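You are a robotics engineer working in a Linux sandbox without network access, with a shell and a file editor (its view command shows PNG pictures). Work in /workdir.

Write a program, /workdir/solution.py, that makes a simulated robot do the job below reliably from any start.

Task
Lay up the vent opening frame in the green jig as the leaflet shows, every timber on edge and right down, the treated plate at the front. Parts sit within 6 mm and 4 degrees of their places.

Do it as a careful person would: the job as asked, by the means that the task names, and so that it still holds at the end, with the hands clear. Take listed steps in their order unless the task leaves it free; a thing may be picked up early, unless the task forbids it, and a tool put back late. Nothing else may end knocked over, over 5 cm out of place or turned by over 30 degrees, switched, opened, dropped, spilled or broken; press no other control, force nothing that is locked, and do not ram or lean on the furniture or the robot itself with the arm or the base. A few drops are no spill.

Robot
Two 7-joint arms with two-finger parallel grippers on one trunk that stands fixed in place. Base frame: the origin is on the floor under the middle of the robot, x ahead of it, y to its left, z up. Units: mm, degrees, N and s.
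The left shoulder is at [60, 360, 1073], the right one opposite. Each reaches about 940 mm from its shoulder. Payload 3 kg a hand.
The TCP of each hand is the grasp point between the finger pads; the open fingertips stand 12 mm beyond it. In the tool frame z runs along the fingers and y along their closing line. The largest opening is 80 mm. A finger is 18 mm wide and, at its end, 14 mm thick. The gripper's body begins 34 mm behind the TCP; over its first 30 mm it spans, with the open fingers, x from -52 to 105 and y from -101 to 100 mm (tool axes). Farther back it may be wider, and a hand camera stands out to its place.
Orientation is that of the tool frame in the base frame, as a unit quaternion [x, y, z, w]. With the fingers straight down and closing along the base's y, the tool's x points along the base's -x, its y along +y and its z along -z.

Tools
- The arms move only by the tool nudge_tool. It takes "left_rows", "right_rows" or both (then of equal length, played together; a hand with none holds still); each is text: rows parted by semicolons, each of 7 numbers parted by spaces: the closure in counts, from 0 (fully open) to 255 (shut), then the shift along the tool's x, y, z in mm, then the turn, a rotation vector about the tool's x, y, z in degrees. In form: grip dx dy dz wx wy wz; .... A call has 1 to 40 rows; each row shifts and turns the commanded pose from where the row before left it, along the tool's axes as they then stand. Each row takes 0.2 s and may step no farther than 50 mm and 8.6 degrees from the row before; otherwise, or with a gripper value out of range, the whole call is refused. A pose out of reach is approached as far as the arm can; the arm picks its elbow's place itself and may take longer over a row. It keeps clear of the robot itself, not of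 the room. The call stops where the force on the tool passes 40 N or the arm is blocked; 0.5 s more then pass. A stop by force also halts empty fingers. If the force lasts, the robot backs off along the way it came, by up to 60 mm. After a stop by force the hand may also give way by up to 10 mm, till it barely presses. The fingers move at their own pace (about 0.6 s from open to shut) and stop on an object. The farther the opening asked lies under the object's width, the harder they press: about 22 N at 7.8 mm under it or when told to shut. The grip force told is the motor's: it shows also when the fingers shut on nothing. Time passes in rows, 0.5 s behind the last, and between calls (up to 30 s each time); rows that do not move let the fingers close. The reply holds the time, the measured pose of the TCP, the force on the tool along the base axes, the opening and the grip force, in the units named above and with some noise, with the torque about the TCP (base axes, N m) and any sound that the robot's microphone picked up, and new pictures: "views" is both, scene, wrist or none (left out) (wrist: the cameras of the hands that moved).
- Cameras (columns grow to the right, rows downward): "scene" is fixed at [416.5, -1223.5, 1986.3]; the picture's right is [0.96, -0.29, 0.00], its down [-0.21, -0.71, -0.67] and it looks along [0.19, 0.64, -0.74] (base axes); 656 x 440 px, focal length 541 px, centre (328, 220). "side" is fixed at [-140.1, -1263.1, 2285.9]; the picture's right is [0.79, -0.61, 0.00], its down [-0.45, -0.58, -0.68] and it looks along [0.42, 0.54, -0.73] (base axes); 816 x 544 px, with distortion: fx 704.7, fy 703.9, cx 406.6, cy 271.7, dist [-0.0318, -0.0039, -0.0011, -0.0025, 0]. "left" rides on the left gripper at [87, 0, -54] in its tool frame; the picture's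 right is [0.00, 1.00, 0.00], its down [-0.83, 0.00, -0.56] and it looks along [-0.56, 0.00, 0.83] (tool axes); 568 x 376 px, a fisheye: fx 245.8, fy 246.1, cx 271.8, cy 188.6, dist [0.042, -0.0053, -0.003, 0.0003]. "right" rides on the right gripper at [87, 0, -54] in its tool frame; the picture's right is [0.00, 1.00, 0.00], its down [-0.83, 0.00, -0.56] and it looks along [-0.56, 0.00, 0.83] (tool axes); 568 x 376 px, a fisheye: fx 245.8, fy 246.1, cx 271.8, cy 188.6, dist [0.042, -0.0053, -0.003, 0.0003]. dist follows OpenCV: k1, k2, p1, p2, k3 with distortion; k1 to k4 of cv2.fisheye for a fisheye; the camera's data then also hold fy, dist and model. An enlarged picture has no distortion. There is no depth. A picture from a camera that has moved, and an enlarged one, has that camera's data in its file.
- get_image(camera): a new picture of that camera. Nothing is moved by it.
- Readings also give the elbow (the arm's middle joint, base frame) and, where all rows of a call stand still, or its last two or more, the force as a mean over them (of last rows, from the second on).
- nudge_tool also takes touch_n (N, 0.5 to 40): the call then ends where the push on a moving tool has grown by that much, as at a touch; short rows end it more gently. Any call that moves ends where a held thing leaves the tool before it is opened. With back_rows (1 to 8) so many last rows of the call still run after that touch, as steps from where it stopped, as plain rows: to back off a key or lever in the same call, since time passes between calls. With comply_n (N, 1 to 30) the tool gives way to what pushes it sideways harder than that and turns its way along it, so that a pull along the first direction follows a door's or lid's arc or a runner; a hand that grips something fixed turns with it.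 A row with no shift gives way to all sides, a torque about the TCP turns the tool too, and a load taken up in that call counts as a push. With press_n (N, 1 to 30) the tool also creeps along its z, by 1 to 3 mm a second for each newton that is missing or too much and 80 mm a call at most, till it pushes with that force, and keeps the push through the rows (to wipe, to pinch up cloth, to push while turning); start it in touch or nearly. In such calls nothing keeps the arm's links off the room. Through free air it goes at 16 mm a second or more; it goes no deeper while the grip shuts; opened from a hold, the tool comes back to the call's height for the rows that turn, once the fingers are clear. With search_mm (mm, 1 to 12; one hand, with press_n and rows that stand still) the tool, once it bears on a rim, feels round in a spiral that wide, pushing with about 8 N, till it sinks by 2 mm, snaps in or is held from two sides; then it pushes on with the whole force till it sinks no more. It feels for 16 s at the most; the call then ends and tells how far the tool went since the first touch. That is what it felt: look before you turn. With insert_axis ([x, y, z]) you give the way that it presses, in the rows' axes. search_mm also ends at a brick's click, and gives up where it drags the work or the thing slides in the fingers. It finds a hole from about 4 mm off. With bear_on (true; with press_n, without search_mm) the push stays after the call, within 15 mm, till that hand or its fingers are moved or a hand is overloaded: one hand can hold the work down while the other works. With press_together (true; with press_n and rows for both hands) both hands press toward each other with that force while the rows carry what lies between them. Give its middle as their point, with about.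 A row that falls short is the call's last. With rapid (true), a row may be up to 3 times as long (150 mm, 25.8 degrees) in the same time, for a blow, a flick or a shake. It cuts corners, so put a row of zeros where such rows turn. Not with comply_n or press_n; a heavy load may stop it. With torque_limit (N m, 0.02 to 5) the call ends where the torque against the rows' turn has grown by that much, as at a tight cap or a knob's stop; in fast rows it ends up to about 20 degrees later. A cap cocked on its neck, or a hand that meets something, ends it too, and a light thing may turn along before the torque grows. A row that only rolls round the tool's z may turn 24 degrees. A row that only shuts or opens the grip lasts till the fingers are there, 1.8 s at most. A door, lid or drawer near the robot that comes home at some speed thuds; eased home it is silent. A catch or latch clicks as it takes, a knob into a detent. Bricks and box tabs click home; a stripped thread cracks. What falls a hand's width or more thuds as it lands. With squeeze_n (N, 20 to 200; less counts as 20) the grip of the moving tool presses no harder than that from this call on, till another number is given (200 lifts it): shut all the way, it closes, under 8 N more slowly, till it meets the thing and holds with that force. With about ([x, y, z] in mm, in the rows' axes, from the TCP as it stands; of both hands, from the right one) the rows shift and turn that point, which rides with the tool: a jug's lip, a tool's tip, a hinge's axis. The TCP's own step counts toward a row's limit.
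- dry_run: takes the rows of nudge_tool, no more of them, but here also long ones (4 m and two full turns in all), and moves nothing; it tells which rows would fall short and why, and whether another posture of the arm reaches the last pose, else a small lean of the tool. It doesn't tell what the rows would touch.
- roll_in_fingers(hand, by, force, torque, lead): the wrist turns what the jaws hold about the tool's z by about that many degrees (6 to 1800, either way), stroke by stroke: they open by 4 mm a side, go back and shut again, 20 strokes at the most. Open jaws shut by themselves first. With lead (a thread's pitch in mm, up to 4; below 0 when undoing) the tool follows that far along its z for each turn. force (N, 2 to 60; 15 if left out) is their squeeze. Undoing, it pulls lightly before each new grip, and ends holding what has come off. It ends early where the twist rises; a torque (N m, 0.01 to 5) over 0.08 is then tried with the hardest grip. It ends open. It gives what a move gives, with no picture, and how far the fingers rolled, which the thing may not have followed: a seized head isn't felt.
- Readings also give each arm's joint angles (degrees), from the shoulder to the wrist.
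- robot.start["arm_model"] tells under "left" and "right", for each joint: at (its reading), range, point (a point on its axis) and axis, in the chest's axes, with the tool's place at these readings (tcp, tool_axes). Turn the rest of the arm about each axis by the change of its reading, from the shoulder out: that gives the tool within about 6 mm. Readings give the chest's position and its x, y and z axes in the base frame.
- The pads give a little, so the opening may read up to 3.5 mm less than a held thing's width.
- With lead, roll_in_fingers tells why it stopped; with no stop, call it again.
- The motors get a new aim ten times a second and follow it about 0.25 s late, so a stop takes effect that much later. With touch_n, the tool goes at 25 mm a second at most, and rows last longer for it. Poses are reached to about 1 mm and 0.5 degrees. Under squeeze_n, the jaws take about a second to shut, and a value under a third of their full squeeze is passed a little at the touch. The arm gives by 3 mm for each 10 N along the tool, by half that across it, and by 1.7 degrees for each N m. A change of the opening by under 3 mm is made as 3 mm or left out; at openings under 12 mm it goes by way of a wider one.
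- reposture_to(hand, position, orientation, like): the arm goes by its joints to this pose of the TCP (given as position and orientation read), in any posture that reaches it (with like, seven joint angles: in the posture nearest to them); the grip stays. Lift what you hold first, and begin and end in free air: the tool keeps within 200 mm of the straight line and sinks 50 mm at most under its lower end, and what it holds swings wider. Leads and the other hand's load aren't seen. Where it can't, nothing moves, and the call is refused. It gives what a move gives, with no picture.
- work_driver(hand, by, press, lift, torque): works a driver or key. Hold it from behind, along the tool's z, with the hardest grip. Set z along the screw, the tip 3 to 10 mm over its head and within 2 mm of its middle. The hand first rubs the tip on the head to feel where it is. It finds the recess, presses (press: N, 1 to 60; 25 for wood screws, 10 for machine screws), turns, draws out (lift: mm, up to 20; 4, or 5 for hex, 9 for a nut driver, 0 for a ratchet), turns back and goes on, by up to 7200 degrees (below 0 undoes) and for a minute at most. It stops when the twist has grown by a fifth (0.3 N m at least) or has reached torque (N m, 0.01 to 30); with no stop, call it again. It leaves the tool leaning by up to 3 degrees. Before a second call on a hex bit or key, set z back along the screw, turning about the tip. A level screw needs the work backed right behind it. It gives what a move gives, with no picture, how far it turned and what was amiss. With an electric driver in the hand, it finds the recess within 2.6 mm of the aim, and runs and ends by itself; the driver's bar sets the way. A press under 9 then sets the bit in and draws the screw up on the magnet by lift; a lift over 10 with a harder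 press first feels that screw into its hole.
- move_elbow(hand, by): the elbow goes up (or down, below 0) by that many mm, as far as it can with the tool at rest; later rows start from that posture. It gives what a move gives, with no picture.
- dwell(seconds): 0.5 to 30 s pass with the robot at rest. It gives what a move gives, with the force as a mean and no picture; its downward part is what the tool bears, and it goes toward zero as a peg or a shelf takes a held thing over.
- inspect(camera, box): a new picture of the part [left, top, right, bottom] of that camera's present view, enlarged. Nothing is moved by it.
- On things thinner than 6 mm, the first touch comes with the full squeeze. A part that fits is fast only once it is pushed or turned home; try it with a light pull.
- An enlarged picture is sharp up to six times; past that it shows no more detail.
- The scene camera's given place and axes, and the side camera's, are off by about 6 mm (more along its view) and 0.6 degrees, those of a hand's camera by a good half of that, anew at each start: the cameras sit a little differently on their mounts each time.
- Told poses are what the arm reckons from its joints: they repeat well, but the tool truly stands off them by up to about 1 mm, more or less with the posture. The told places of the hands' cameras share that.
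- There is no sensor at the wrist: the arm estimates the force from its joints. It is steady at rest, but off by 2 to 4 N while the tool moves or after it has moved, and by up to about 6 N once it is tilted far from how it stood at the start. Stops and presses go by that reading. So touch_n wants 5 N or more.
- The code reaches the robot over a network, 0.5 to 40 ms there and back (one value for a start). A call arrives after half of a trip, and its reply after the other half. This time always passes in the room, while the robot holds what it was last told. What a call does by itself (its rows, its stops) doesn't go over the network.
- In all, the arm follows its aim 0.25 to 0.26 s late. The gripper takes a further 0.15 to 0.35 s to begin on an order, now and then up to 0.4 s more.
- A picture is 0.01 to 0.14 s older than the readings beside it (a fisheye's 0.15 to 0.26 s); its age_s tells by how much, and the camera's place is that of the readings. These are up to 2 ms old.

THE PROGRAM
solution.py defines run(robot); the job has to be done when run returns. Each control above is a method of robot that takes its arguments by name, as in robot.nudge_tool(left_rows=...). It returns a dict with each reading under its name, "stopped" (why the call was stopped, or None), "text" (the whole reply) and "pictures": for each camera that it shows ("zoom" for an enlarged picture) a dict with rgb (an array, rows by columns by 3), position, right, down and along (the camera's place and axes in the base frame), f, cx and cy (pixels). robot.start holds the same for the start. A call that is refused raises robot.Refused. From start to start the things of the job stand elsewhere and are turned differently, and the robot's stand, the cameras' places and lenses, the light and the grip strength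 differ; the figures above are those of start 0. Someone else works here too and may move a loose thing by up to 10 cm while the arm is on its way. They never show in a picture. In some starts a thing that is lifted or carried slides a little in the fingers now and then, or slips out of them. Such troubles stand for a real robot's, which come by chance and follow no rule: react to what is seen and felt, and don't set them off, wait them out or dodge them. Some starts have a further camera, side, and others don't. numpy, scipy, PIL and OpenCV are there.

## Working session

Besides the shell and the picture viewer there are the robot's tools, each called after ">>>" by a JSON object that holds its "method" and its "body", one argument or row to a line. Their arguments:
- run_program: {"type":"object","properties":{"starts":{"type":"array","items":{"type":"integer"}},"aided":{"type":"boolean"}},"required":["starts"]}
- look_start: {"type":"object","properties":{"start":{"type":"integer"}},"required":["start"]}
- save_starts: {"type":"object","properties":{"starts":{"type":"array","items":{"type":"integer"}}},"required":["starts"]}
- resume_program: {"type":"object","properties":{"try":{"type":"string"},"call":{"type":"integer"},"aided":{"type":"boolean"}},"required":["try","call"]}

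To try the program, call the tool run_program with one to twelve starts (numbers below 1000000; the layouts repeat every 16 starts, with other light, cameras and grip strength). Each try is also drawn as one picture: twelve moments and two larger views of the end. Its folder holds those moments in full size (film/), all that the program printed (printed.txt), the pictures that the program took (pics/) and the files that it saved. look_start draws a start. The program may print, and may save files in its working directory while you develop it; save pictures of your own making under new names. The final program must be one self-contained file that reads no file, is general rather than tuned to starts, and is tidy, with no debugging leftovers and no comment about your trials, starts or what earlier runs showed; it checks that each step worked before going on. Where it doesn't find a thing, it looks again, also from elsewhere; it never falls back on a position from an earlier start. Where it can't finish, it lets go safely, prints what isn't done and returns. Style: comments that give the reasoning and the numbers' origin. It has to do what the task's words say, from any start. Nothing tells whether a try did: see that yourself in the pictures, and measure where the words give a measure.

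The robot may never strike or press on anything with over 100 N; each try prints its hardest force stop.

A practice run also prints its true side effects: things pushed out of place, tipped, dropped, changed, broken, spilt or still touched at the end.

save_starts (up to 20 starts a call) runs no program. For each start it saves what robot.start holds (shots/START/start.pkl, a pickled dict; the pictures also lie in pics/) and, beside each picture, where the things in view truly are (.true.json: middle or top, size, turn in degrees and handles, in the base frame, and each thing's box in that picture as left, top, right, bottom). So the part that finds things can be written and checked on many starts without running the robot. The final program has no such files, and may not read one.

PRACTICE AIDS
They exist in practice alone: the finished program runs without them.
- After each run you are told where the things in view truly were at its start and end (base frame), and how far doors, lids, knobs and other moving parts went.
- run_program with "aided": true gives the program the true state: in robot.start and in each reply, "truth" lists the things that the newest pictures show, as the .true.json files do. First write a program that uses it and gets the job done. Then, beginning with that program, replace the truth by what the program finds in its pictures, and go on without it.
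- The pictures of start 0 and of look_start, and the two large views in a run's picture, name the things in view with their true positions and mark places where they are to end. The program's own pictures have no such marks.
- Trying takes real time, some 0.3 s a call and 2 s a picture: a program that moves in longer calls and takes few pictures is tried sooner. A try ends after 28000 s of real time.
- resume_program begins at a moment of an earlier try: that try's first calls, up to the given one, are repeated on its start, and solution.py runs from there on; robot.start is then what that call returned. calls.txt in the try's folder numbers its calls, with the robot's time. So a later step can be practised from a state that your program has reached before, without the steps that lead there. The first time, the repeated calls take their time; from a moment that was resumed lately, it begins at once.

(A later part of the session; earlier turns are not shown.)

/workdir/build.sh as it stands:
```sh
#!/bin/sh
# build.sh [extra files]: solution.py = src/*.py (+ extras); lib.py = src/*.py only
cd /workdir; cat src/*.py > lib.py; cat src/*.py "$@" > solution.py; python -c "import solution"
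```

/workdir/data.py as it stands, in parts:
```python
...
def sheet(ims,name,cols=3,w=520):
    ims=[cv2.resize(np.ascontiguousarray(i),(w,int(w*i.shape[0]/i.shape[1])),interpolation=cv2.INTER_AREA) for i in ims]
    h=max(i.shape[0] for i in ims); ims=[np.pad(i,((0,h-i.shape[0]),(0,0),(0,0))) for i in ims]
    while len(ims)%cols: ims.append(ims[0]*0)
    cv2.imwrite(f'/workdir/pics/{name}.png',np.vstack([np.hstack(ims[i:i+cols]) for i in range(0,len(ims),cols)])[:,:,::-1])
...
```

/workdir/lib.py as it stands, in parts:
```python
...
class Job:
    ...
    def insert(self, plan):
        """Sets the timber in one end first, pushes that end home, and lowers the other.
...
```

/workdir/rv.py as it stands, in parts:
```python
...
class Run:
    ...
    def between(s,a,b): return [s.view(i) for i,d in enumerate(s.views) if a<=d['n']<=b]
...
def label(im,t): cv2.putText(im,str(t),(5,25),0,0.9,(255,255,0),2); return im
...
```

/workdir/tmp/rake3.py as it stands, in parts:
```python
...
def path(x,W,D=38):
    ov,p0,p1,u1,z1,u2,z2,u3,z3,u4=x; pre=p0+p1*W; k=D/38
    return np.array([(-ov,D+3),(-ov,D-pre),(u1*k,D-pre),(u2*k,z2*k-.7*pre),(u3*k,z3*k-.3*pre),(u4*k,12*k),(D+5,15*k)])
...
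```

```bash
cd /workdir; cat src/g_job.py
```

```text
# ---------------------------------------------------------------- the job

MOVES = 90                      # the most moves to make before giving up


def cheapest(moves):
    return min(filter(None, moves), key=lambda move: move.cost, default=None)


class Job:
    def __init__(self, robot):
        self.arms = [Arm(robot, "right"), Arm(robot, "left")]
        self.timbers = []       # those whose place is known, apart from one in a hand
        self.leaflet = None
        self.area = None        # corners of the part of the bench on which timbers stood
        self.parked = set()
        self.made = []          # for each move so far: the timber, the tool at it, and its goal
        self.unclear = []       # timbers that a close look failed to show
        self.lost = []          # where missing timbers were seen last
        self.stirred = None     # where a timber was lifted since the last search
        self.patience = 0       # the highest cost of a stroke that is still worth a try

    # ------------------------------------------------------------ moving about

    def height(self):
        """A height at which the empty hand clears everything, even with a lean."""
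        return max([HIGH] + [t.heights()[1] for t in self.timbers]) + 55

    def park(self, arm):
        """Takes the arm up and out to its side, where the other one never comes."""
        if arm not in self.parked:
            rest = arm.frame.inv() @ Pose(PARKING[arm.name], DOWN)
            try:
                arm.travel(rest, min(max(self.height(), arm.pose.p[2] + 40), rest.p[2]))
            except Mishap:
                if not arm.wound_up():
                    raise
            if arm.wound_up():
                arm.unwind()
            self.parked.add(arm)

    def use(self, arm):
        self.park(next(other for other in self.arms if other is not arm))
        if arm.wound_up():
            self.park(arm)
        self.parked.discard(arm)
        return arm

    def nearest(self, place):
        return min(self.arms, key=lambda arm: np.linalg.norm(arm.shoulder - place))

    def others(self, timber):
        return [t for t in self.timbers if t is not timber]

    def solids(self, timber=None):
        """All that the hand and this timber must keep clear of."""
        return FIXED + [self.leaflet] + self.others(timber)

    # ------------------------------------------------------------ getting to know the bench

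    def find_jig(self, arm):
        """The jig's frame within some mm, from views down onto the bench."""
        for x, y in ((560, -150), (560, 0), (560, -350), (680, -150)):
            R = DOWN @ turn(Y, 10)
            arm.travel(Pose(np.array([x, y, 1250]) - R @ MOUNT.p, R), 0)
            view = arm.picture()
            balance([view])
            frame = spot_jig(view, heights=range(740, 901, 20))
            if frame:
                return frame
        raise Stuck("the jig wasn't found")

    def calibrate(self, arm):
        """Fixes the jig's frame for this arm, and the error of its camera's mount.

        Views with the hand turned both ways tell the two apart; a touch gives the height.
        """
        views = []
        for x, y, z, twist, lean in ((-130, 60, 330, 0, 10), (-130, 150, 210, 0, 0),
                                     (-110, 90, 210, 90, 0), (-40, 170, 320, 90, 10),
                                     (30, 130, 300, 180, 5), (20, 150, 230, 180, 10)):
            R = turn(Z, -arm.side * twist) @ DOWN @ turn(Y, lean)
            arm.travel(Pose((x, arm.side * y, z) - R @ MOUNT.p, R), self.height())
            views.append(arm.picture())
        arm.cast = balance(views)
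        rough = centre_on_paint(views, arm.frame)
        arm.frame, arm.error, _ = calibrate(views, rough, False)
        above = Pose((16, arm.side * 110, RIM + TIP + 25), turn(Z, -arm.side * 90) @ DOWN)
        arm.opening = 0.0
        arm.travel(above, self.height())
        if not arm.feel(above.shifted(-50 * Z), force=7, step=2):
            raise Stuck("the jig's vent block wasn't felt where it was seen")
        arm.frame = arm.frame.shifted(Z * (arm.pose.p[2] - RIM - TIP))
        arm.frame, arm.error, miss = calibrate(views, arm.frame, True)
        arm.opening = 80.0
        arm.move(above.shifted(100 * Z))
        # A good fit misses by 0.3 pixels and agrees with the paint within 6 mm.
        if miss > 1.0 or abs(arm.frame.p - rough.p)[:2].max() > 12:
            raise Stuck("the jig's edges weren't made out")

    def missing(self):
        kinds = [slot.kind for slot in SLOTS]
        for timber in self.timbers:
            kinds.remove(timber.kind)
        return kinds

    def survey(self, arm):
        """Finds the timbers that stand on this arm's side of the jig."""
        eyes = [(x, arm.side * y, 390) for x, y in
                ((-150, 390), (20, 400), (70, 500), (20, 590), (-150, 570))]
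        tops = lattice(range(-280, 361, 80), arm.side * np.arange(300, 681, 76), [BENCH + HIGH])
        views = arm.scan(eyes, tops, self.height())
        region = Box.spanning(-400, 400, arm.side * 270, arm.side * 720, BENCH - 5, 140)
        self.timbers += search(self.missing(), views, region, self.timbers, False)

    def rescan(self, place):
        """Looks round a place, to check the timbers known there and find those that are missing."""
        arm = self.use(self.nearest(place))
        arm.opening = 80.0
        region = Box(Pose((*place[:2], 140)), (380, 380, 165))
        foot, span = place * (1, 1, 0), range(-270, 271, 90)
        eyes = [foot + (x, y, 400) for x, y in
                ((-110, -90), (50, -80), (-20, 0), (50, 80), (-110, 90))]
        points = foot + lattice(span, span, [HIGH])
        views = arm.scan(eyes, points[points[:, 0] > min(foot[0], -BOARD[0]) - 60], 320)
        doubted = [t for t in self.timbers if self.recheck(t, views) is False
                   or backing(t, views, JIG + self.others(t)) < -0.15]
        self.timbers = [t for t in self.timbers if t not in doubted]
        self.lost += doubted
        if self.missing():
            # The leaflet's drawings mustn't pass for timbers, but a timber may touch its rim.
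            known = [Box(self.leaflet.pose, self.leaflet.half - (0, 25, 25)), *self.timbers]
            self.timbers += search(self.missing(), views, region, known, True, self.lost)
        # One that was only covered by another is still where it was.
        for timber in self.lost:
            if timber.kind in self.missing() and gaps([timber], FIXED + self.timbers).min() > -5:
                covered = gaps([timber.shifted(40 * Z)], self.timbers).min() < -5
                if (covered or timber in doubted) and self.recheck(timber, views) is not False:
                    self.timbers.append(timber)
        self.lost = [t for t in self.lost if t.kind in self.missing() and t not in self.timbers]

    def recheck(self, timber, views):
        """Whether the views show the timber about where it was; None if they show too little."""
        blockers = JIG + self.others(timber)
        top = timber.corners()[np.argsort(timber.corners()[:, 2])[4:]]
        if (sum(view.shows(top, blockers) for view in views) > 1).sum() < 4:
            return None
        return self.refit(timber, views)

    def refit(self, timber, views):
        """Takes the timber's pose from the views, and tells whether they show it about there."""
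        axis = abs(timber.pose.R[2]).argmax()
        free = [(axis + 1) % 3, (axis + 2) % 3, axis + 3] if timber.level() else range(6)
        fitted, clarity = refine(timber, views, JIG + self.others(timber), (9, 6, 4, 2.5), free, 32)
        seen = bool(clarity > CLEAR and same_place(timber, fitted, 10))
        if seen:
            timber.pose = fitted.pose
        return seen

    def find_missing(self, place=None):
        """Looks at the place, then all over the bench, till all twelve timbers are known."""
        if place is not None:
            self.rescan(place)
        self.stirred = None
        places = [np.array([x, y, 0.0]) for x in (-100, 120) for y in range(-600, 601, 240)]
        places.sort(key=lambda other: np.linalg.norm(other - (0 if place is None else place)))
        for other in places:
            if self.missing():
                self.rescan(other)
        # From afar a timber in its slot may seem 6 mm off, so a close look has the last word.
        for timber, slot in itertools.product(self.timbers, SLOTS):
            if same_place(timber, slot.box, 15) and not same_place(timber, slot.box, 3.5):
                self.measure(self.use(self.nearest(timber.pose.p)), timber, slot)
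        # A fallen timber may hide another, which will show when the first is moved.
        if self.missing() and all(t.tilt() < 6 and t.heights()[0] < 6 for t in self.timbers):
            raise Stuck("not found: " + ", ".join(self.missing()))

    # ------------------------------------------------------------ one timber

    def confirm(self, timber, views):
        """Makes sure of a timber before it is touched.

        One that isn't seen is searched for. If that finds it at the same place, its edges are
        merely faint.
        """
        if not (self.refit(timber, views) or any(same_place(timber, t, 10) for t in self.unclear)):
            self.timbers.remove(timber)
            self.unclear.append(timber)
            raise Mishap("a timber isn't where it was", timber.pose.p)

    def close_views(self, arm, timber):
        """Views from above the timber's near end, and from both its sides if it doesn't stand."""
        top = timber.heights()[1]
        ends = timber.pose.apply(np.outer((-1, 1), X * timber.half[0])) + Z * timber.extent(Z) / 2
        end = min(ends, key=lambda point: np.linalg.norm(point - arm.shoulder))
        eyes = [np.array([*end[:2], top + 150])]
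        if timber.tilt() > 0.5:
            across = unit(np.cross(Z, timber.pose.R[:, 0]))
            eyes += [timber.pose.p + 230 * Z + side * 70 * across for side in (-1, 1)]
        return [arm.look(eye, [end, timber.pose.p], self.height()) for eye in eyes]

    def pick(self, plan):
        """Looks at the timber closely and grips it."""
        arm, timber = self.use(plan.arm), plan.timber
        arm.opening = plan.grasp.opening
        views = self.close_views(arm, timber)
        self.refit(timber, views)
        up = (timber.pose @ face_up(timber)[0]).R[:, 2]
        arm.travel(plan.contact().shifted(70 * up), self.height())
        self.confirm(timber, views + [arm.picture()])
        arm.move(plan.contact().shifted(40 * up))
        self.timbers.remove(timber)
        if arm.feel(plan.contact(), force=12):
            raise Mishap("the fingers met something", timber.pose.p)
        arm.take(timber)

    def carry(self, plan):
        """Takes the held timber to above its goal."""
        arm, timber = plan.arm, plan.arm.carried()
        # The planned route has margin enough for the few mm by which the grip may differ.
        way = (route(arm, timber, arm.held.pose.inv(), plan.goal, self.solids())
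               or (timber.pose.shifted(Z * (plan.way[0].p - timber.pose.p)), *plan.way[1:]))
        arm.move(arm.holding(way[0]), step=20)
        arm.check_hold()
        arm.move(*map(arm.holding, way), step=22, spin=6)

    def set_down(self, plan):
        arm = plan.arm
        arm.check_hold()
        arm.move(arm.holding(plan.goal.shifted(16 * Z)), step=20)
        arm.feel(arm.holding(plan.goal.shifted(-3 * Z)), force=10, step=3)
        timber = arm.let_go(plan.grasp.opening)
        self.timbers.append(timber.at(Pose([*timber.pose.p[:2], plan.goal.p[2]], plan.goal.R)))
        arm.move(arm.pose.shifted(60 * Z), step=15)

    def insert(self, plan):
        """Sets the timber in one end first, pushes that end home, and lowers the other.

        That finds the slot from 2.5 mm off lengthwise; sideways the chamfers guide it by 3 mm.
        """
        arm, slot = plan.arm, plan.slot
        opening = min(arm.held.extent(Y) + 10 + 3 * plan.roll, 80)
        snug = 0.0 if slot.tilt else 1.0     # a cripple stays pushed against the sole plate
        clear, deep, off = slot.entry + DIP + 4, slot.entry - DIP, -slot.aside
        shift = np.zeros(3)

        def at(*place):
            pose = slot.posed(plan.flip, plan.roll, *place)
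            return arm.holding(pose.shifted(shift - plan.short * slot.home))

        for miss in (0, 2, -2, 0):
            shift = shift @ slot.toward * slot.toward + miss * slot.sideways
            arm.check_hold()
            arm.move(at(clear, -4, off, slot.tilt), step=15)
            stopped = arm.feel(at(deep, -4, off, slot.tilt), at(deep, 2.5, off, slot.tilt),
                               at(deep, 2.5, off, 0), at(deep - 5, snug, off, 0),
                               at(deep - 8, snug, 0.5, 0), force=25, step=3, spin=0.6)
            swing = arm.check_hold(stopped)
            if abs(swing) > 2.5 and slot.tilt:
                # It has caught at one end, so it belongs nearer to the other, now lower one.
                shift -= 2 * slot.toward * np.sign(arm.carried().pose.R[:, 0] @ slot.toward
                                                   * arm.carried().pose.R[2, 0])
            elif not stopped:
                height = release_height(at(0, snug, 0.5), self.solids(), opening)
                if arm.feel(at(height or -1.5, snug, 0.5), force=18):
                    arm.check_hold(True)
                # A cripple isn't looked at in the fingers, so it may hang lower than reckoned.
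                left = arm.carried().pose.p[2] - HIGH / 2 - height - plan.roll / 3
                if left < (22 if snug else 6):
                    break
            arm.move(arm.pose.shifted(Z * (clear - arm.carried().heights()[0])), step=10)
        else:
            raise Mishap(f"the {slot.kind} doesn't go into its place", slot.box.pose.p)
        timber = arm.let_go(opening)
        self.timbers.append(timber.at(slot.box.pose.shifted(-plan.short * slot.home)))
        arm.move(arm.pose.shifted(60 * Z), step=15)
        if not plan.short:
            self.examine(arm, self.timbers[-1], slot)

    def reach_in(self, stroke, start):
        """Takes the shut fingers down to where a stroke starts."""
        arm = self.use(stroke.arm)
        arm.opening = 0.0
        clear = max(stroke.timber.heights()[1], HIGH) + TIP + 15
        arm.travel(start.shifted(Z * max(clear - start.p[2], 10)), self.height())
        if arm.feel(start, force=12):
            raise Mishap("the fingers met something", stroke.timber.pose.p)
        return arm

    def push_home(self, stroke, slot):
        """Slides a timber against what it is to lie beside."""
        arm = self.reach_in(stroke, stroke.path[0])
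        arm.feel(stroke.path[-1], force=16, step=3)
        back = arm.pose.shifted(-6 * slot.home)
        arm.move(back, back.shifted(90 * Z), step=15)
        stroke.timber.pose = slot.box.pose
        self.examine(arm, stroke.timber, slot)
< truncated lines 299-302 >
...arm), stroke.timber, stroke.timber.pose
        arm.opening = 80.0
        self.confirm(timber, self.close_views(arm, timber))
        start, touch, *rest = (timber.pose @ planned.inv() @ pose for pose in stroke.path)
        self.reach_in(stroke, start)
        way = unit(touch.p - start.p)
        if arm.feel(touch.shifted(4 * way), force=5, step=2):
            rest = [pose.shifted(way * ((arm.pose.p - touch.p) @ way)) for pose in rest]
        if stroke.press:
            arm.play([np.zeros(6)] * 3 + arm.rows(rest, 4, 2), press_n=stroke.press)
        else:
            arm.play(arm.rows(rest, 3, 2))
        arm.play(arm.rows([arm.pose.shifted(100 * Z)], 12, 2))
        self.find_missing(stroke.end())

    def measure(self, arm, timber, slot):
        """Looks from both sides whether the timber sits in the slot; if so, takes its pose."""
        arm.opening = 80.0
        above = slot.box.pose.p + Z * (HIGH / 2 + max(170, 1.1 * timber.half[0]))
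        views = [arm.look(above + side * 60 * slot.sideways, slot.box.corners()[1::2],
                          self.height()) for side in (-1, 1)]
        blockers = JIG + self.others(timber)
        fitted, clarity = refine(slot.box, views, blockers, (5, 4, 2.5), (0, 1, 2, 4, 5), 32)
        seated = clarity > CLEAR and slot.holds(fitted)
        if seated:
            timber.pose = Pose([*fitted.pose.p[:2], HIGH / 2], turn(Z, fitted.pose.heading()))
        return seated

    def examine(self, arm, timber, slot):
        """Makes sure of a timber that has just been put into its slot."""
        if not self.measure(arm, timber, slot):
            self.timbers.remove(timber)
            self.lost.append(timber)
            raise Mishap("a timber doesn't sit as it should", timber.pose.p)

    # ------------------------------------------------------------ the order of work

    def loose(self):
        return [t for t in self.timbers if not any(slot.holds(t) for slot in SLOTS)]

    def open_slots(self):
        return [slot for slot in SLOTS if not any(map(slot.holds, self.timbers))]

    def worn(self, move):
        """An extra cost for a move like one made before, so that others get a turn."""
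        tool, end = move.contact(), move.end()
        return sum(45 * np.exp(-np.linalg.norm(tool.p - made.p) / 100
                               - np.linalg.norm(tool.R - made.R) / 2
                               - np.linalg.norm(end - ended) / 40)
                   for timber, made, ended in self.made
                   if timber.kind == move.timber.kind and same_place(timber, move.timber, 30))

    def best_carry(self, plans, solids, useful=lambda plan: True):
        """The cheapest useful plan for which there is a route; a high route costs more."""
        best = None
        plans = [plan._replace(cost=plan.cost + worn) for plan in plans
                 if (worn := self.worn(plan)) < self.patience + 40]
        for plan in sorted(plans, key=lambda plan: plan.cost)[:60]:
            if best and plan.cost >= best.cost - 5:
                break
            way = route(plan.arm, plan.timber, plan.grasp.tool, plan.goal, solids)
            if way and useful(plan):
                cost = plan.cost + 0.5 * max(way[0].p[2] - 1.5 * HIGH - HEADROOM, 0)
                best = plan._replace(cost=cost, way=way) if not best or cost < best.cost else best
        return best

    def best_stroke(self, strokes, *how):
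        """The cheapest of these strokes that keeps the timber on the bench and off the leaflet."""
        def astray(timber):
            low, high = self.area + ((-20, -40), (20, 40))
            return (np.linalg.norm(timber.pose.p[:2] - np.clip(timber.pose.p[:2], low, high))
                    + max(15 - gaps([timber], [self.leaflet]).min(), 0))

        best = cheapest(stroke._replace(cost=stroke.cost + self.worn(stroke))
                        for arm in self.arms for stroke in strokes(arm, *how)
                        if astray(stroke.sweep[-1]) <= astray(stroke.timber))
        return best if best and best.cost < self.patience else None

    def slot_plans(self, timber, slots, solids):
        if timber.tilt() < 55:
            for arm in self.arms:
                options = grasps(arm, timber, solids)
                for slot in slots:
                    yield from into_slot(arm, timber, options, slot, solids)

    def put_aside(self, timber, solids, keep, helper, useful=lambda spot: True, stand=False):
        """A plan to put the timber down on a useful spot outside the room that is to be kept.

        To stand a cripple up, the hand leans by 45 degrees one way, and then the other.
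        """
        leans = (-45, 45) if stand else LEANS
        options = [(arm, grasps(arm, timber, solids, leans)) for arm in self.arms]
        if not any(found for _, found in options):
            return None
        after = timber.at(Pose(timber.pose.p)) if stand else timber
        spots = free_spots(after, solids + keep, self.area, helper)
        plans = [plan for arm, found in options
                 for plan in onto_spots(arm, timber, found, spots, solids)]
        return self.best_carry(plans, solids, lambda plan: useful(timber.at(plan.goal)))

    def tipping(self, timber, solids):
        """A move that stands a fallen timber up. Only a cripple fits the jaws as it lies."""
        if timber.kind == "cripple":
            return self.put_aside(timber, solids, FRAME, self.nearest(timber.pose.p), stand=True)
        return self.best_stroke(tippings, timber, solids)

    def direct(self, timber, slots, solids, keep):
        """A move that takes the timber to one of the slots or, with none, out of the way."""
        if slots:
            return self.best_carry(self.slot_plans(timber, slots, solids), solids)
        return self.put_aside(timber, solids, keep, self.nearest(timber.pose.p))

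    def indirect(self, timber, slots, solids, keep):
        """A move that leads to a direct one: to stand the timber up, hand it over or slide it."""
        def grip(spot):
            return cheapest(Carry(grasp.cost, arm, spot, grasp, spot.pose)
                            for arm in self.arms for grasp in grasps(arm, spot, solids)[:1])

        def useful(spot):
            if fallen:
                return self.tipping(spot, solids)
            return any(self.slot_plans(spot, slots, solids))

        gripped = grip(timber)
        fallen = timber.tilt() > 55 or (timber.tilt() > 6 and not gripped)
        if fallen and (move := self.tipping(timber, solids)):
            return move
        if gripped:
            helper = self.nearest((slots[0].box if slots else timber).pose.p)
            return slots and self.put_aside(timber, solids, keep, helper, useful)
        for slot in slots:
            # It is dragged 8 mm farther, as the arm gives.
            if (off := slot.overhang(timber)) and (move := self.best_stroke(
                    drags, timber, -np.sign(off) * slot.toward, abs(off) + 8, solids)):
                return move
        tries = []
        for way, travel in sorted(shifts(timber, solids), key=lambda shift: shift[1]):
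            # A standing timber would topple if it were dragged sideways by its top.
            slide = pushes if not fallen and timber.extent(way) < HIGH * 1.5 else drags
            move = self.best_stroke(slide, timber, way, travel, solids)
            if move:
                after = timber.shifted((travel - 2) * way)
                later = grip(after) or (fallen and self.tipping(after, solids))
                if later:
                    return move._replace(later=later.room())
                tries.append(move._replace(cost=move.cost + 0.1 * np.linalg.norm(
                    after.pose.p - self.nearest(after.pose.p).shoulder)))
        # As a last resort any slide will do, best toward the robot: it may settle another way.
        return cheapest(tries) if self.patience > 100 else None

    def solve(self, timbers, slots, keep, busy=()):
        """The next move for one of the timbers, or else for the fewest that are in its way."""
        targets = timbers + [slot.box for slot in slots]
        near = [t for t in self.loose() if t not in busy and gaps([t], targets).min() < 110]
        near.sort(key=lambda t: gaps([t], targets).min())
        sets = [list(some) for size in range(4) for some in itertools.combinations(near[:6], size)]
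        wedged = set()          # those for which no way out has been found
        for gone, method in itertools.product(sets, (self.direct, self.indirect)):
            move = wedged.isdisjoint(gone) and cheapest(
                method(t, slots, [s for s in self.solids(t) if s not in gone], keep)
                for t in timbers if t not in gone)
            if move and gone:
                # One that hinders from outside the move's room mustn't end up where it is now.
                room = move.room() + [t for t in gone if gaps([t], move.room()).min() > 10]
                move = self.solve(gone, [], keep + room, [*busy, move.timber])
                wedged.update(gone)
            if move:
                return move
        return None

    def next_move(self):
        """What to do toward filling a slot of the leaflet's next step, and the slot for a push."""
        waiting = self.open_slots()
        slots = [slot for slot in waiting if slot.step == waiting[0].step]
        for slot, timber in itertools.product(SLOTS, self.timbers):
            short = slot.lacks(timber)
            # It is pushed 3 mm past its place, to take up the play of the joints behind it.
            if short and (slot in waiting and timber in self.loose() or slot.holds(timber)
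                          and gaps([timber], [s.shaft for s in slots]).min() < -2.5):
                stroke = self.best_stroke(pushes, timber, slot.home, short + 3, self.solids(timber))
                if stroke:
                    return stroke, slot
        # What has fallen into the jig is seen to first, before it is built in.
        shafts = [slot.shaft for slot in waiting]
        for timber in sorted(self.loose(), key=lambda t: -t.heights()[1]):
            fallen_in = timber.tilt() > 6 and gaps([timber], FRAME).min() < 0
            if fallen_in or gaps([timber], shafts).min() < -2.5:
                move = (timber.kind == slots[0].kind and self.solve([timber], slots, shafts)
                        or self.solve([timber], [], shafts))
                if move:
                    return move, None
        # A cripple far back takes a leaning hand, for which the finished frame leaves no room.
        for timber in self.loose():
            if timber.kind == "cripple" and not any(
                    grasps(arm, timber, FIXED + FRAME) for arm in self.arms):
                move = timber.tilt() < 6 and self.direct(timber, [], self.solids(timber), FRAME)
                if move:
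                    return move, None
        return self.solve([t for t in self.loose() if t.kind == slots[0].kind], slots, shafts), None

    def advance(self):
        for timber in self.timbers:
            timber.pose = upright(timber)
        for self.patience in (50, 95, 200):
            move, slot = self.next_move()
            if move:
                break
            if self.stirred is not None:
                raise Mishap("others may have shifted where a timber was lifted", self.stirred)
        else:
            raise Stuck(f"no {self.open_slots()[0].kind} can be got to its place")
        self.made.append((move.timber.at(move.timber.pose), move.contact(), move.end()))
        if slot:
            self.push_home(move, slot)
        elif isinstance(move, Stroke):
            self.stroke(move)
        else:
            self.pick(move)
            self.carry(move)
            (self.insert if move.slot else self.set_down)(move)
            self.stirred = move.contact().p
            if self.missing():
                self.find_missing(self.stirred)

    def put_back(self, arm):
        """Puts a timber that is still in the hand on a free spot, or else straight down."""
        timber, solids = arm.carried(), self.solids()
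        grasp = Grasp(0, arm.held.pose.inv(), min(arm.width + 14, 80))
        spots = free_spots(timber, solids + FRAME, self.area, arm)
        plan = self.best_carry(onto_spots(arm, timber, [grasp], spots, solids), solids)
        with contextlib.suppress(Mishap):
            if plan:
                self.carry(plan)
                self.set_down(plan)
        if arm.held:
            arm.feel(arm.pose.shifted(Z * (BENCH - 3 - arm.carried().heights()[0])), force=10)
            arm.held = None

    def withdraw(self):
        """After a mishap: frees the hand at work and takes it up."""
        for arm in self.arms:
            if arm not in self.parked:
                if arm.held:
                    self.put_back(arm)
                if arm.opening == 0 and arm.width > 5:
                    arm.grip(min(arm.width + 10, 80))
                arm.play(arm.rows([arm.pose.shifted(Z * max(200 - arm.pose.p[2], 20))], 15, 5))

    def get_ready(self):
        """Finds the jig, the leaflet and the timbers."""
        right, left = self.arms
        right.frame = left.frame = self.find_jig(self.use(right))
        for arm in self.arms:
            arm.frame = right.frame
            self.calibrate(self.use(arm))
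            self.survey(arm)
        behind = lattice((250, 450), (-220, 50, 320), (0, 150))
        self.leaflet = find_leaflet(left.scan([(-80, 200, 400), (-80, 0, 400)], behind, 200))
        self.find_missing()
        middles = np.array([t.pose.p[:2] for t in self.timbers])
        # The bench bears wherever a timber's middle was, and as far back as the jig goes.
        self.area = np.array([middles.min(0) + (20, 0), np.maximum(middles.max(0), (BOARD[0], 0))])

    def work(self):
        """Fills the slots, which takes 17 to 19 moves when nothing goes wrong."""
        doubt = None            # a place to look at before going on
        for _ in range(MOVES):
            try:
                if doubt is not None:
                    self.withdraw()
                    self.find_missing(doubt)
                    doubt = None
                if not self.open_slots():
                    return
                self.advance()
            except Mishap as mishap:
                print("Looking again, as", mishap)
                doubt = mishap.place
        raise Stuck("too many moves have failed")


def run(robot):
    job = Job(robot)
    troubles = (Stuck, Mishap, robot.Refused)
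    try:
        job.get_ready()
        job.work()
    except troubles as trouble:
        print("Stopped, as", trouble)
        with contextlib.suppress(*troubles):
            job.withdraw()
    for arm in job.arms:
        with contextlib.suppress(*troubles):
            job.park(arm)
    if job.open_slots():
        print("Not in place:", ", ".join(slot.kind for slot in job.open_slots()))
    else:
        print("The frame is laid up.")
```

```bash
cd /workdir; cat rv.py; cat tmp/m_why.py
```

```text
# rebuild the Views of a debug run
import pickle,glob,numpy as np,cv2,lib
from data import sheet,draw,KIND,J0
class Run:
    def __init__(s,d):
        s.d=d if '/' in d else 'runs/'+d; D=pickle.load(open(s.d+'/dbg.pkl','rb')); s.views,s.states=D['views'],D['states']
        s.files=sorted(glob.glob(s.d+'/pics/*_zoom.png'),key=lambda f:int(f.split('/')[-1].split('_')[0]))[-len(s.views):]
    def view(s,i):
        d=s.views[i]; pic=dict(d['meta'],rgb=cv2.imread(s.files[i])[:,:,::-1].copy())
        v=lib.View(pic,d['tcp'],d['opening'],lib.Pose(*d['frame']),d['error']); v.rgb=pic['rgb']; v.n=d['n']; v.stack=d['stack']; v.truth=d['truth']; return v
    def between(s,a,b): return [s.view(i) for i,d in enumerate(s.views) if a<=d['n']<=b]
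    def tagged(s,t): return [s.view(i) for i,d in enumerate(s.views) if t in d['stack']]
    def timbers(s,n):
        st=[x for x in s.states if x['n']<=n][-1]; return [lib.Box.timber(k,lib.Pose(p,R)) for k,p,R in st['timbers']]
def label(im,t): cv2.putText(im,str(t),(5,25),0,0.9,(255,255,0),2); return im
if __name__=='__main__':
    import sys
    r=Run(sys.argv[1]); a,b=int(sys.argv[2]),int(sys.argv[3]); V=r.between(a,b); T=r.timbers(int(sys.argv[4])) if len(sys.argv)>4 else []
    sheet([label(draw(v,T),f'{v.n} {v.camera.p.round()}') for v in V],'a',min(len(V),4),420 if len(V)>3 else 540)
def dots(v,t,B=()):
    im=v.rgb.copy(); P,A,one,other,ch=lib.outline(t.kind,32); R=t.pose.R; P=t.pose.apply(P-0.4*ch*(one+other)); s,seen=v.support(P,A@R.T); sight=v.camera.p-P
    seen&=((sight*(one@R.T)).sum(1)>0)|((sight*(other@R.T)).sum(1)>0); seen&=~lib.hidden(P,v.camera.p,B,margin=3,skip=0)
    for q,x in zip(v.project(P)[seen],s[seen]): cv2.circle(im,tuple(q.astype(int).tolist()),3,(255,0,0) if x<.15 else (255,200,0) if x<.4 else (0,160,0),-1)
    return im
from m_real import *
import lib
W,job,L=state(sys.argv[1],int(sys.argv[2]))
S=pickle.load(open(f'/workdir/runs/{sys.argv[1]}/dbg.pkl','rb'))['states']
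for t in job.timbers: t.pose=upright(t)
for t in job.loose(): print('  ',t.kind,t.pose.p.round(),round(t.pose.heading()),round(t.tilt()))
print(job.area)
so=job.solve; depth=[0]
def solve(timbers,slots,keep,busy=(),*a):
    f=sys._getframe(1).f_locals
    print(' '*depth[0],'solve',[(t.kind,t.pose.p.round()[:2].tolist()) for t in timbers],len(slots),'for',describe(f['move'],None) if 'gone' in f else '', [round(gaps([t],f['move'].room()).min()) for t in timbers] if 'gone' in f else '',f['move'].cost if 'gone' in f else '',flush=True)
    depth[0]+=2; r=so(timbers,slots,keep,busy,*a); depth[0]-=2; return r
job.solve=solve
for job.patience in (50,95,200):
    t0=time.time(); mv=job.next_move(); print(job.patience,mv[0] and describe(*mv),round(time.time()-t0))
    if mv[0]: break
tiles([picture(W.truth(),L,(0,0),span=1400,size=800)],cols=1)
```

```bash
cd /workdir
cat > tmp/p327.py <<'E'
import sys; sys.path.insert(0,'/workdir')
import os; os.chdir('/workdir')
from rv import *
r=Run('056_start327')
V=r.between(447,470)
print([(v.n,v.camera.p.round().tolist()) for v in V])
for x in V[-1].truth:
    if 'jack' in x['name']: print(x)
sheet([label(v.rgb.copy(),f'{v.n} {v.camera.p.round()}') for v in V],'a',3,540)
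E
OMP_NUM_THREADS=1 python tmp/p327.py; grep -n "def sheet" -A10 data.py; cat tmp/reg.py | head -60
```

```text
[(452, [-257.0, 17.0, 400.0]), (455, [-96.0, 27.0, 400.0]), (459, [-166.0, 99.0, 399.0]), (464, [-112.0, 167.0, 399.0]), (468, [-253.0, 196.0, 399.0])]
{'name': 'jack stud', 'centre': [673.0, 35.0, 862.0], 'size': [206.0, 38.0, 89.0], 'yaw': 0.0, 'tilt': 0, 'foot_top_z': [818.0, 907.0]}
{'name': 'jack stud', 'centre': [487.0, -8.0, 887.0], 'size': [206.0, 38.0, 89.0], 'yaw': 0.0, 'tilt': 90, 'foot_top_z': [800.0, 974.0]}
6:def sheet(ims,name,cols=3,w=520):
7-    ims=[cv2.resize(np.ascontiguousarray(i),(w,int(w*i.shape[0]/i.shape[1])),interpolation=cv2.INTER_AREA) for i in ims]
8-    h=max(i.shape[0] for i in ims); ims=[np.pad(i,((0,h-i.shape[0]),(0,0),(0,0))) for i in ims]
9-    while len(ims)%cols: ims.append(ims[0]*0)
10-    cv2.imwrite(f'/workdir/pics/{name}.png',np.vstack([np.hstack(ims[i:i+cols]) for i in range(0,len(ims),cols)])[:,:,::-1])
11-KIND={'treated sole plate':'sole plate','top plate':'top plate','king stud':'king stud','header piece':'header','jack stud':'jack stud','cripple block':'cripple','rough sill':'sill'}
12-def pinhole(c,f=230,n=640):
13-    from vis0 import proj
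14-    R=np.array([c['right'],c['down'],c['along']]); u,v=np.meshgrid(np.arange(n),np.arange(480))
15-    P=np.stack([(u-n/2)/f,(v-260)/f,u*0+1.],-1)@R*100+c['position']; uv=proj(c,P).astype('f')
16-    o={k:c[k] for k in('position','right','down','along')}; o.update(f=f,cx=n/2,cy=260,rgb=cv2.remap(c['rgb'],uv[...,0],uv[...,1],cv2.INTER_CUBIC))
# perception regression: (views, known, lost truth) cases -> found / missed / ghosts
import sys; sys.path.insert(0,'/workdir')
import os,pickle,time,numpy as np,lib,rv
from lib import *; from data import *
np.set_printoptions(suppress=True,linewidth=200,precision=2)
J=np.array([711,-150,818.])
def old():
    for d in sorted(glob.glob('/workdir/runs/010_start*')):
        s=int(d.split('start')[1]); D=load(s); cal=cals(s)
        for k in (1,2,4,5):
            if f'mess{k}_0' not in D: continue
            V=[view(D,f'mess{k}_{i}',cal) for i in range(5)]
            T=list({str(x):x for i in range(5) for x in D[f'mess{k}_{i}']['truth'] if x['name'] in KIND}.values())
            mid=np.mean([v.camera.p for v in V],0)*[1,1,0]+[0,(50 if D[f'mess{k}_0']['hand']=='right' else -50),0]
            known=[]; lost=[]
            for x in T:
                c=np.array(x['centre'])-J
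                if x['tilt']==0 and abs(c[2]-26)<1.5: known.append(Box.timber(KIND[x['name']],Pose(c,turn(Z,x['yaw']))))
                elif (abs(c-mid)[:2]<200).all(): lost.append((KIND[x['name']],c,x['tilt']))
            if lost: yield f'8_{s}_{k}',V,known,lost,mid
def saved():
    for f in sorted(glob.glob('/workdir/tmp/cases/*.pkl')):
        c=pickle.load(open(f,'rb')); V=[]
        for d in c['views']:
            rgb=cv2.imdecode(d['png'],1)[:,:,::-1].copy(); v=View(dict(d['meta'],rgb=rgb),d['tcp'],d['opening'],Pose(*d['frame']),d['error']); v.rgb=rgb; V.append(v)
        yield os.path.basename(f)[:-4],V,[Box.timber(k,Pose(p,R)) for k,p,R in c['known']],c['lost'],c['mid']
def harvest(run):
    """Saves each rescan of a run whose scene has a timber that is not standing."""
    r=rv.Run(run); idx=[i for i,d in enumerate(r.views) if 'rescan' in d['stack']]; os.makedirs('/workdir/tmp/cases',exist_ok=True); last=None
    for g in [idx[i:i+5] for i in range(0,len(idx)-4,5)]:
        ds=[r.views[i] for i in g]; T=list({str(x):x for d in ds for x in d['truth'] if x['name'] in KIND}.values()); known=r.timbers(ds[0]['n']); lost=[]; keep=[]
        mid=np.mean([Pose(*d['frame']).local(d['tcp']) for d in ds],0)*[1,1,0]
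        for x in T:
            c=np.array(x['centre'])-J; up=x['tilt'] in(0,1,179,180)
            m=[t for t in known if t.kind==KIND[x['name']] and np.linalg.norm(t.pose.p-c)<5 and t.tilt()<2 and up]
            if m: keep.append(m[0])
            elif (abs(c-mid)[:2]<260).all(): lost.append((KIND[x['name']],c,x['tilt']))
        key=str([(k,(c/15).round()) for k,c,_ in lost])
        if lost and key!=last:
            last=key; pickle.dump(dict(views=[dict(d,png=np.fromfile(r.files[i],np.uint8),truth=None) for d,i in zip(ds,g)],known=[(t.kind,t.pose.p,t.pose.R) for t in keep],lost=lost,mid=mid),open(f'/workdir/tmp/cases/{run[:3]}_{run.split("start")[1]}_{ds[0]["n"]}.pkl','wb'))
def test(cases,part=0,parts=1,only=None):
    n=bad=0; B=[]; t0=time.time()
    for i,(name,V,known,lost,mid) in enumerate(cases):
        if i%parts!=part or only and name not in only: continue
        F=search([l[0] for l in lost],V,Box(Pose(mid+[0,0,140]),(380,380,165)),known,True); out=[]; wrong=False
        for kind,c,tilt in lost:
            b=min([b for b in F if b.kind==kind],key=lambda b:np.linalg.norm(b.pose.p-c),default=None); n+=1
            e=b is None or np.linalg.norm(b.pose.p-c)>6 or abs(min(b.tilt(),180-b.tilt())-min(tilt,180-tilt))>5; bad+=e; wrong|=e
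            bk=b and backing(b,V,JIG+known+[f for f in F if f is not b])
            if not e: B.append(bk)
            out.append(f'{kind[:3]} t{tilt} {c.round()} '+('MISSING' if b is None else f'b{bk:.2f} d{np.linalg.norm(b.pose.p-c):.0f} t{b.tilt():.0f}'+' BAD'*int(e)))
        if wrong or only: print(name,' | '.join(out),flush=True)
    print('cases',n,'bad',bad,'backing',np.percentile(B or [0],[0,10,50]),f'{time.time()-t0:.0f}s')
if __name__=='__main__':
    import itertools
    if sys.argv[1]=='harvest': [harvest(r) for r in sys.argv[2:]]
    elif sys.argv[1]=='only': test(itertools.chain(old() if any(a[:2]=='8_' for a in sys.argv) else [],saved()),only=sys.argv[2:])
    else: test(itertools.chain(old() if 'old' in sys.argv[1] else [],saved() if 'new' in sys.argv[1] else []),int(sys.argv[2]),2)
```

View /workdir/pics/a.png

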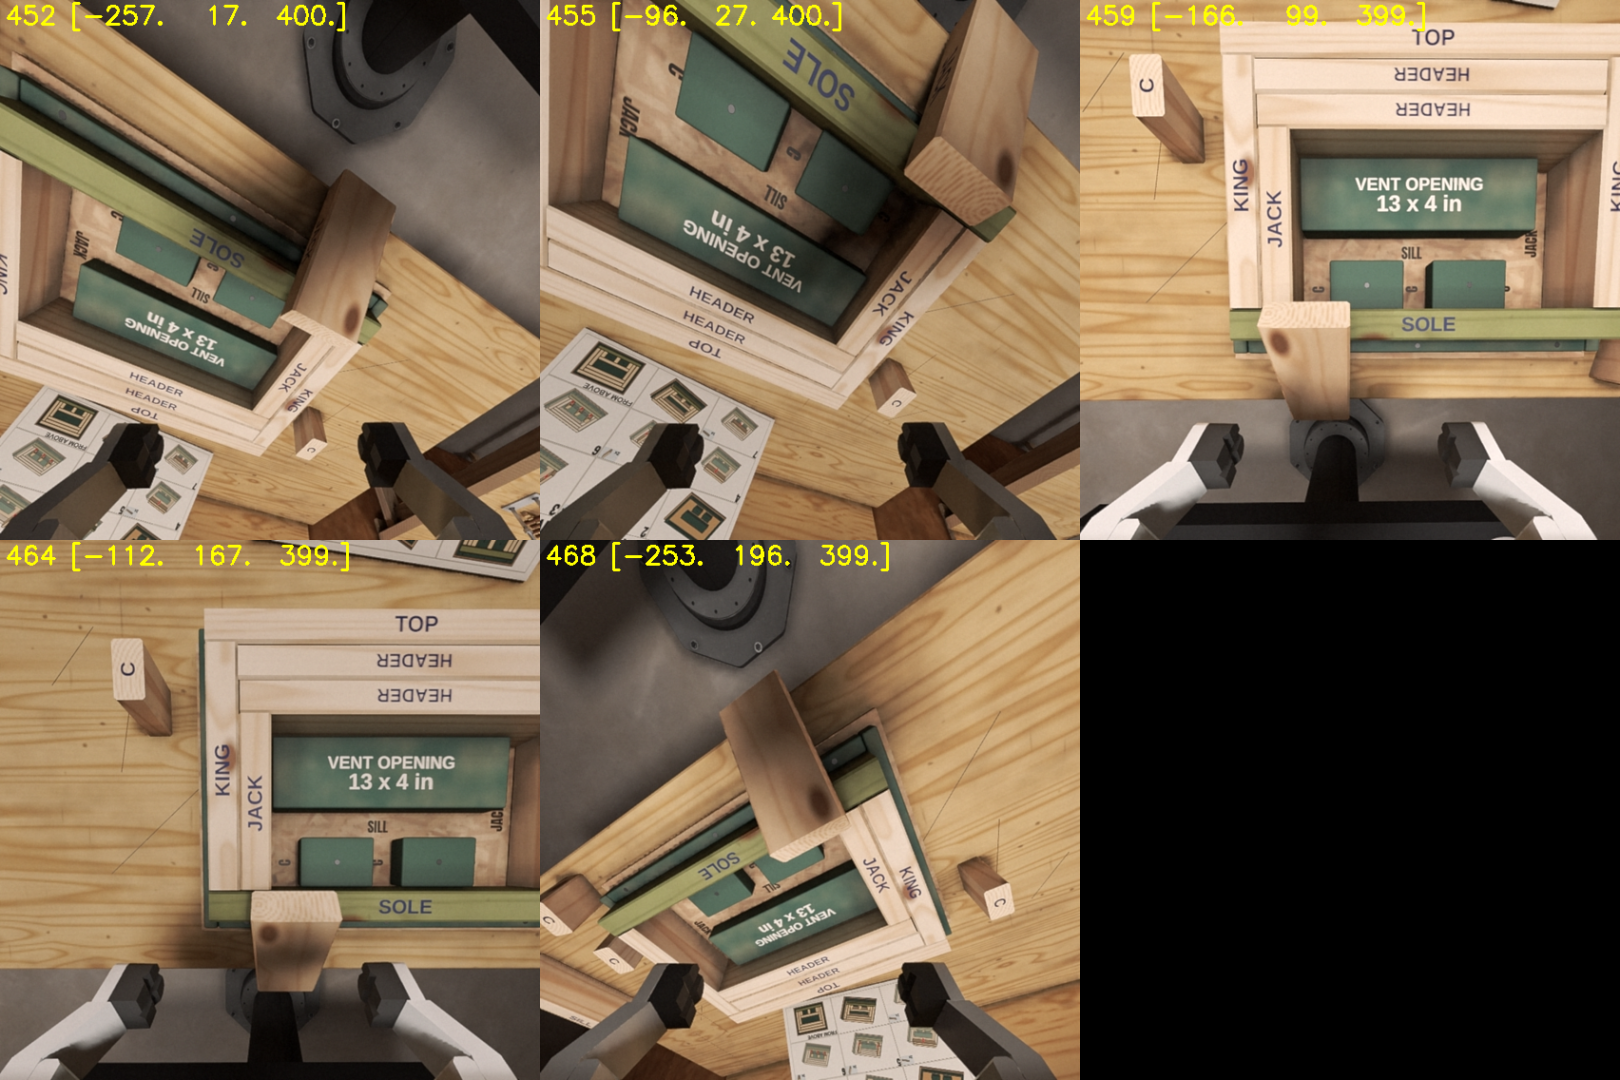

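```bash
cd /workdir; cat tmp/reg.sh; ./build.sh; export OMP_NUM_THREADS=1; python tmp/reg.py harvest 056_start327 056_start330 056_start322 056_start331 056_start320 056_start329; ls tmp/cases | grep -c . ; ls tmp/cases | grep ^056_327; time python tmp/reg.py only $(ls tmp/cases | grep ^056_327 | sed 's/.pkl//')
```

```text
cd /workdir; export OMP_NUM_THREADS=1; (python tmp/reg.py ${1:-oldnew} 0 > tmp/r0.txt 2>&1 & python tmp/reg.py ${1:-oldnew} 1 > tmp/r1.txt 2>&1; wait); cat tmp/r0.txt tmp/r1.txt | cut -c1-200
141
056_327_114.pkl
056_327_146.pkl
056_327_364.pkl
056_327_452.pkl
056_327_114 sol t0 [-163.    1.   44.] b0.73 d1 t0
056_327_146 top t0 [  40. -403.   26.] b0.91 d1 t0
056_327_364 jac t0 [-71. 470.  26.] b0.74 d1 t0
056_327_452 jac t90 [-224.  142.   69.] MISSING
cases 4 bad 1 backing [0.73 0.73 0.74] 40s
real	0m40.127s
user	0m40.498s
sys	0m0.775s
```

```bash
cd /workdir; export OMP_NUM_THREADS=1; timeout 570 sh tmp/reg.sh new > tmp/reg_before.txt 2>&1; tail -50 tmp/reg_before.txt
```

```text
(no output)
```

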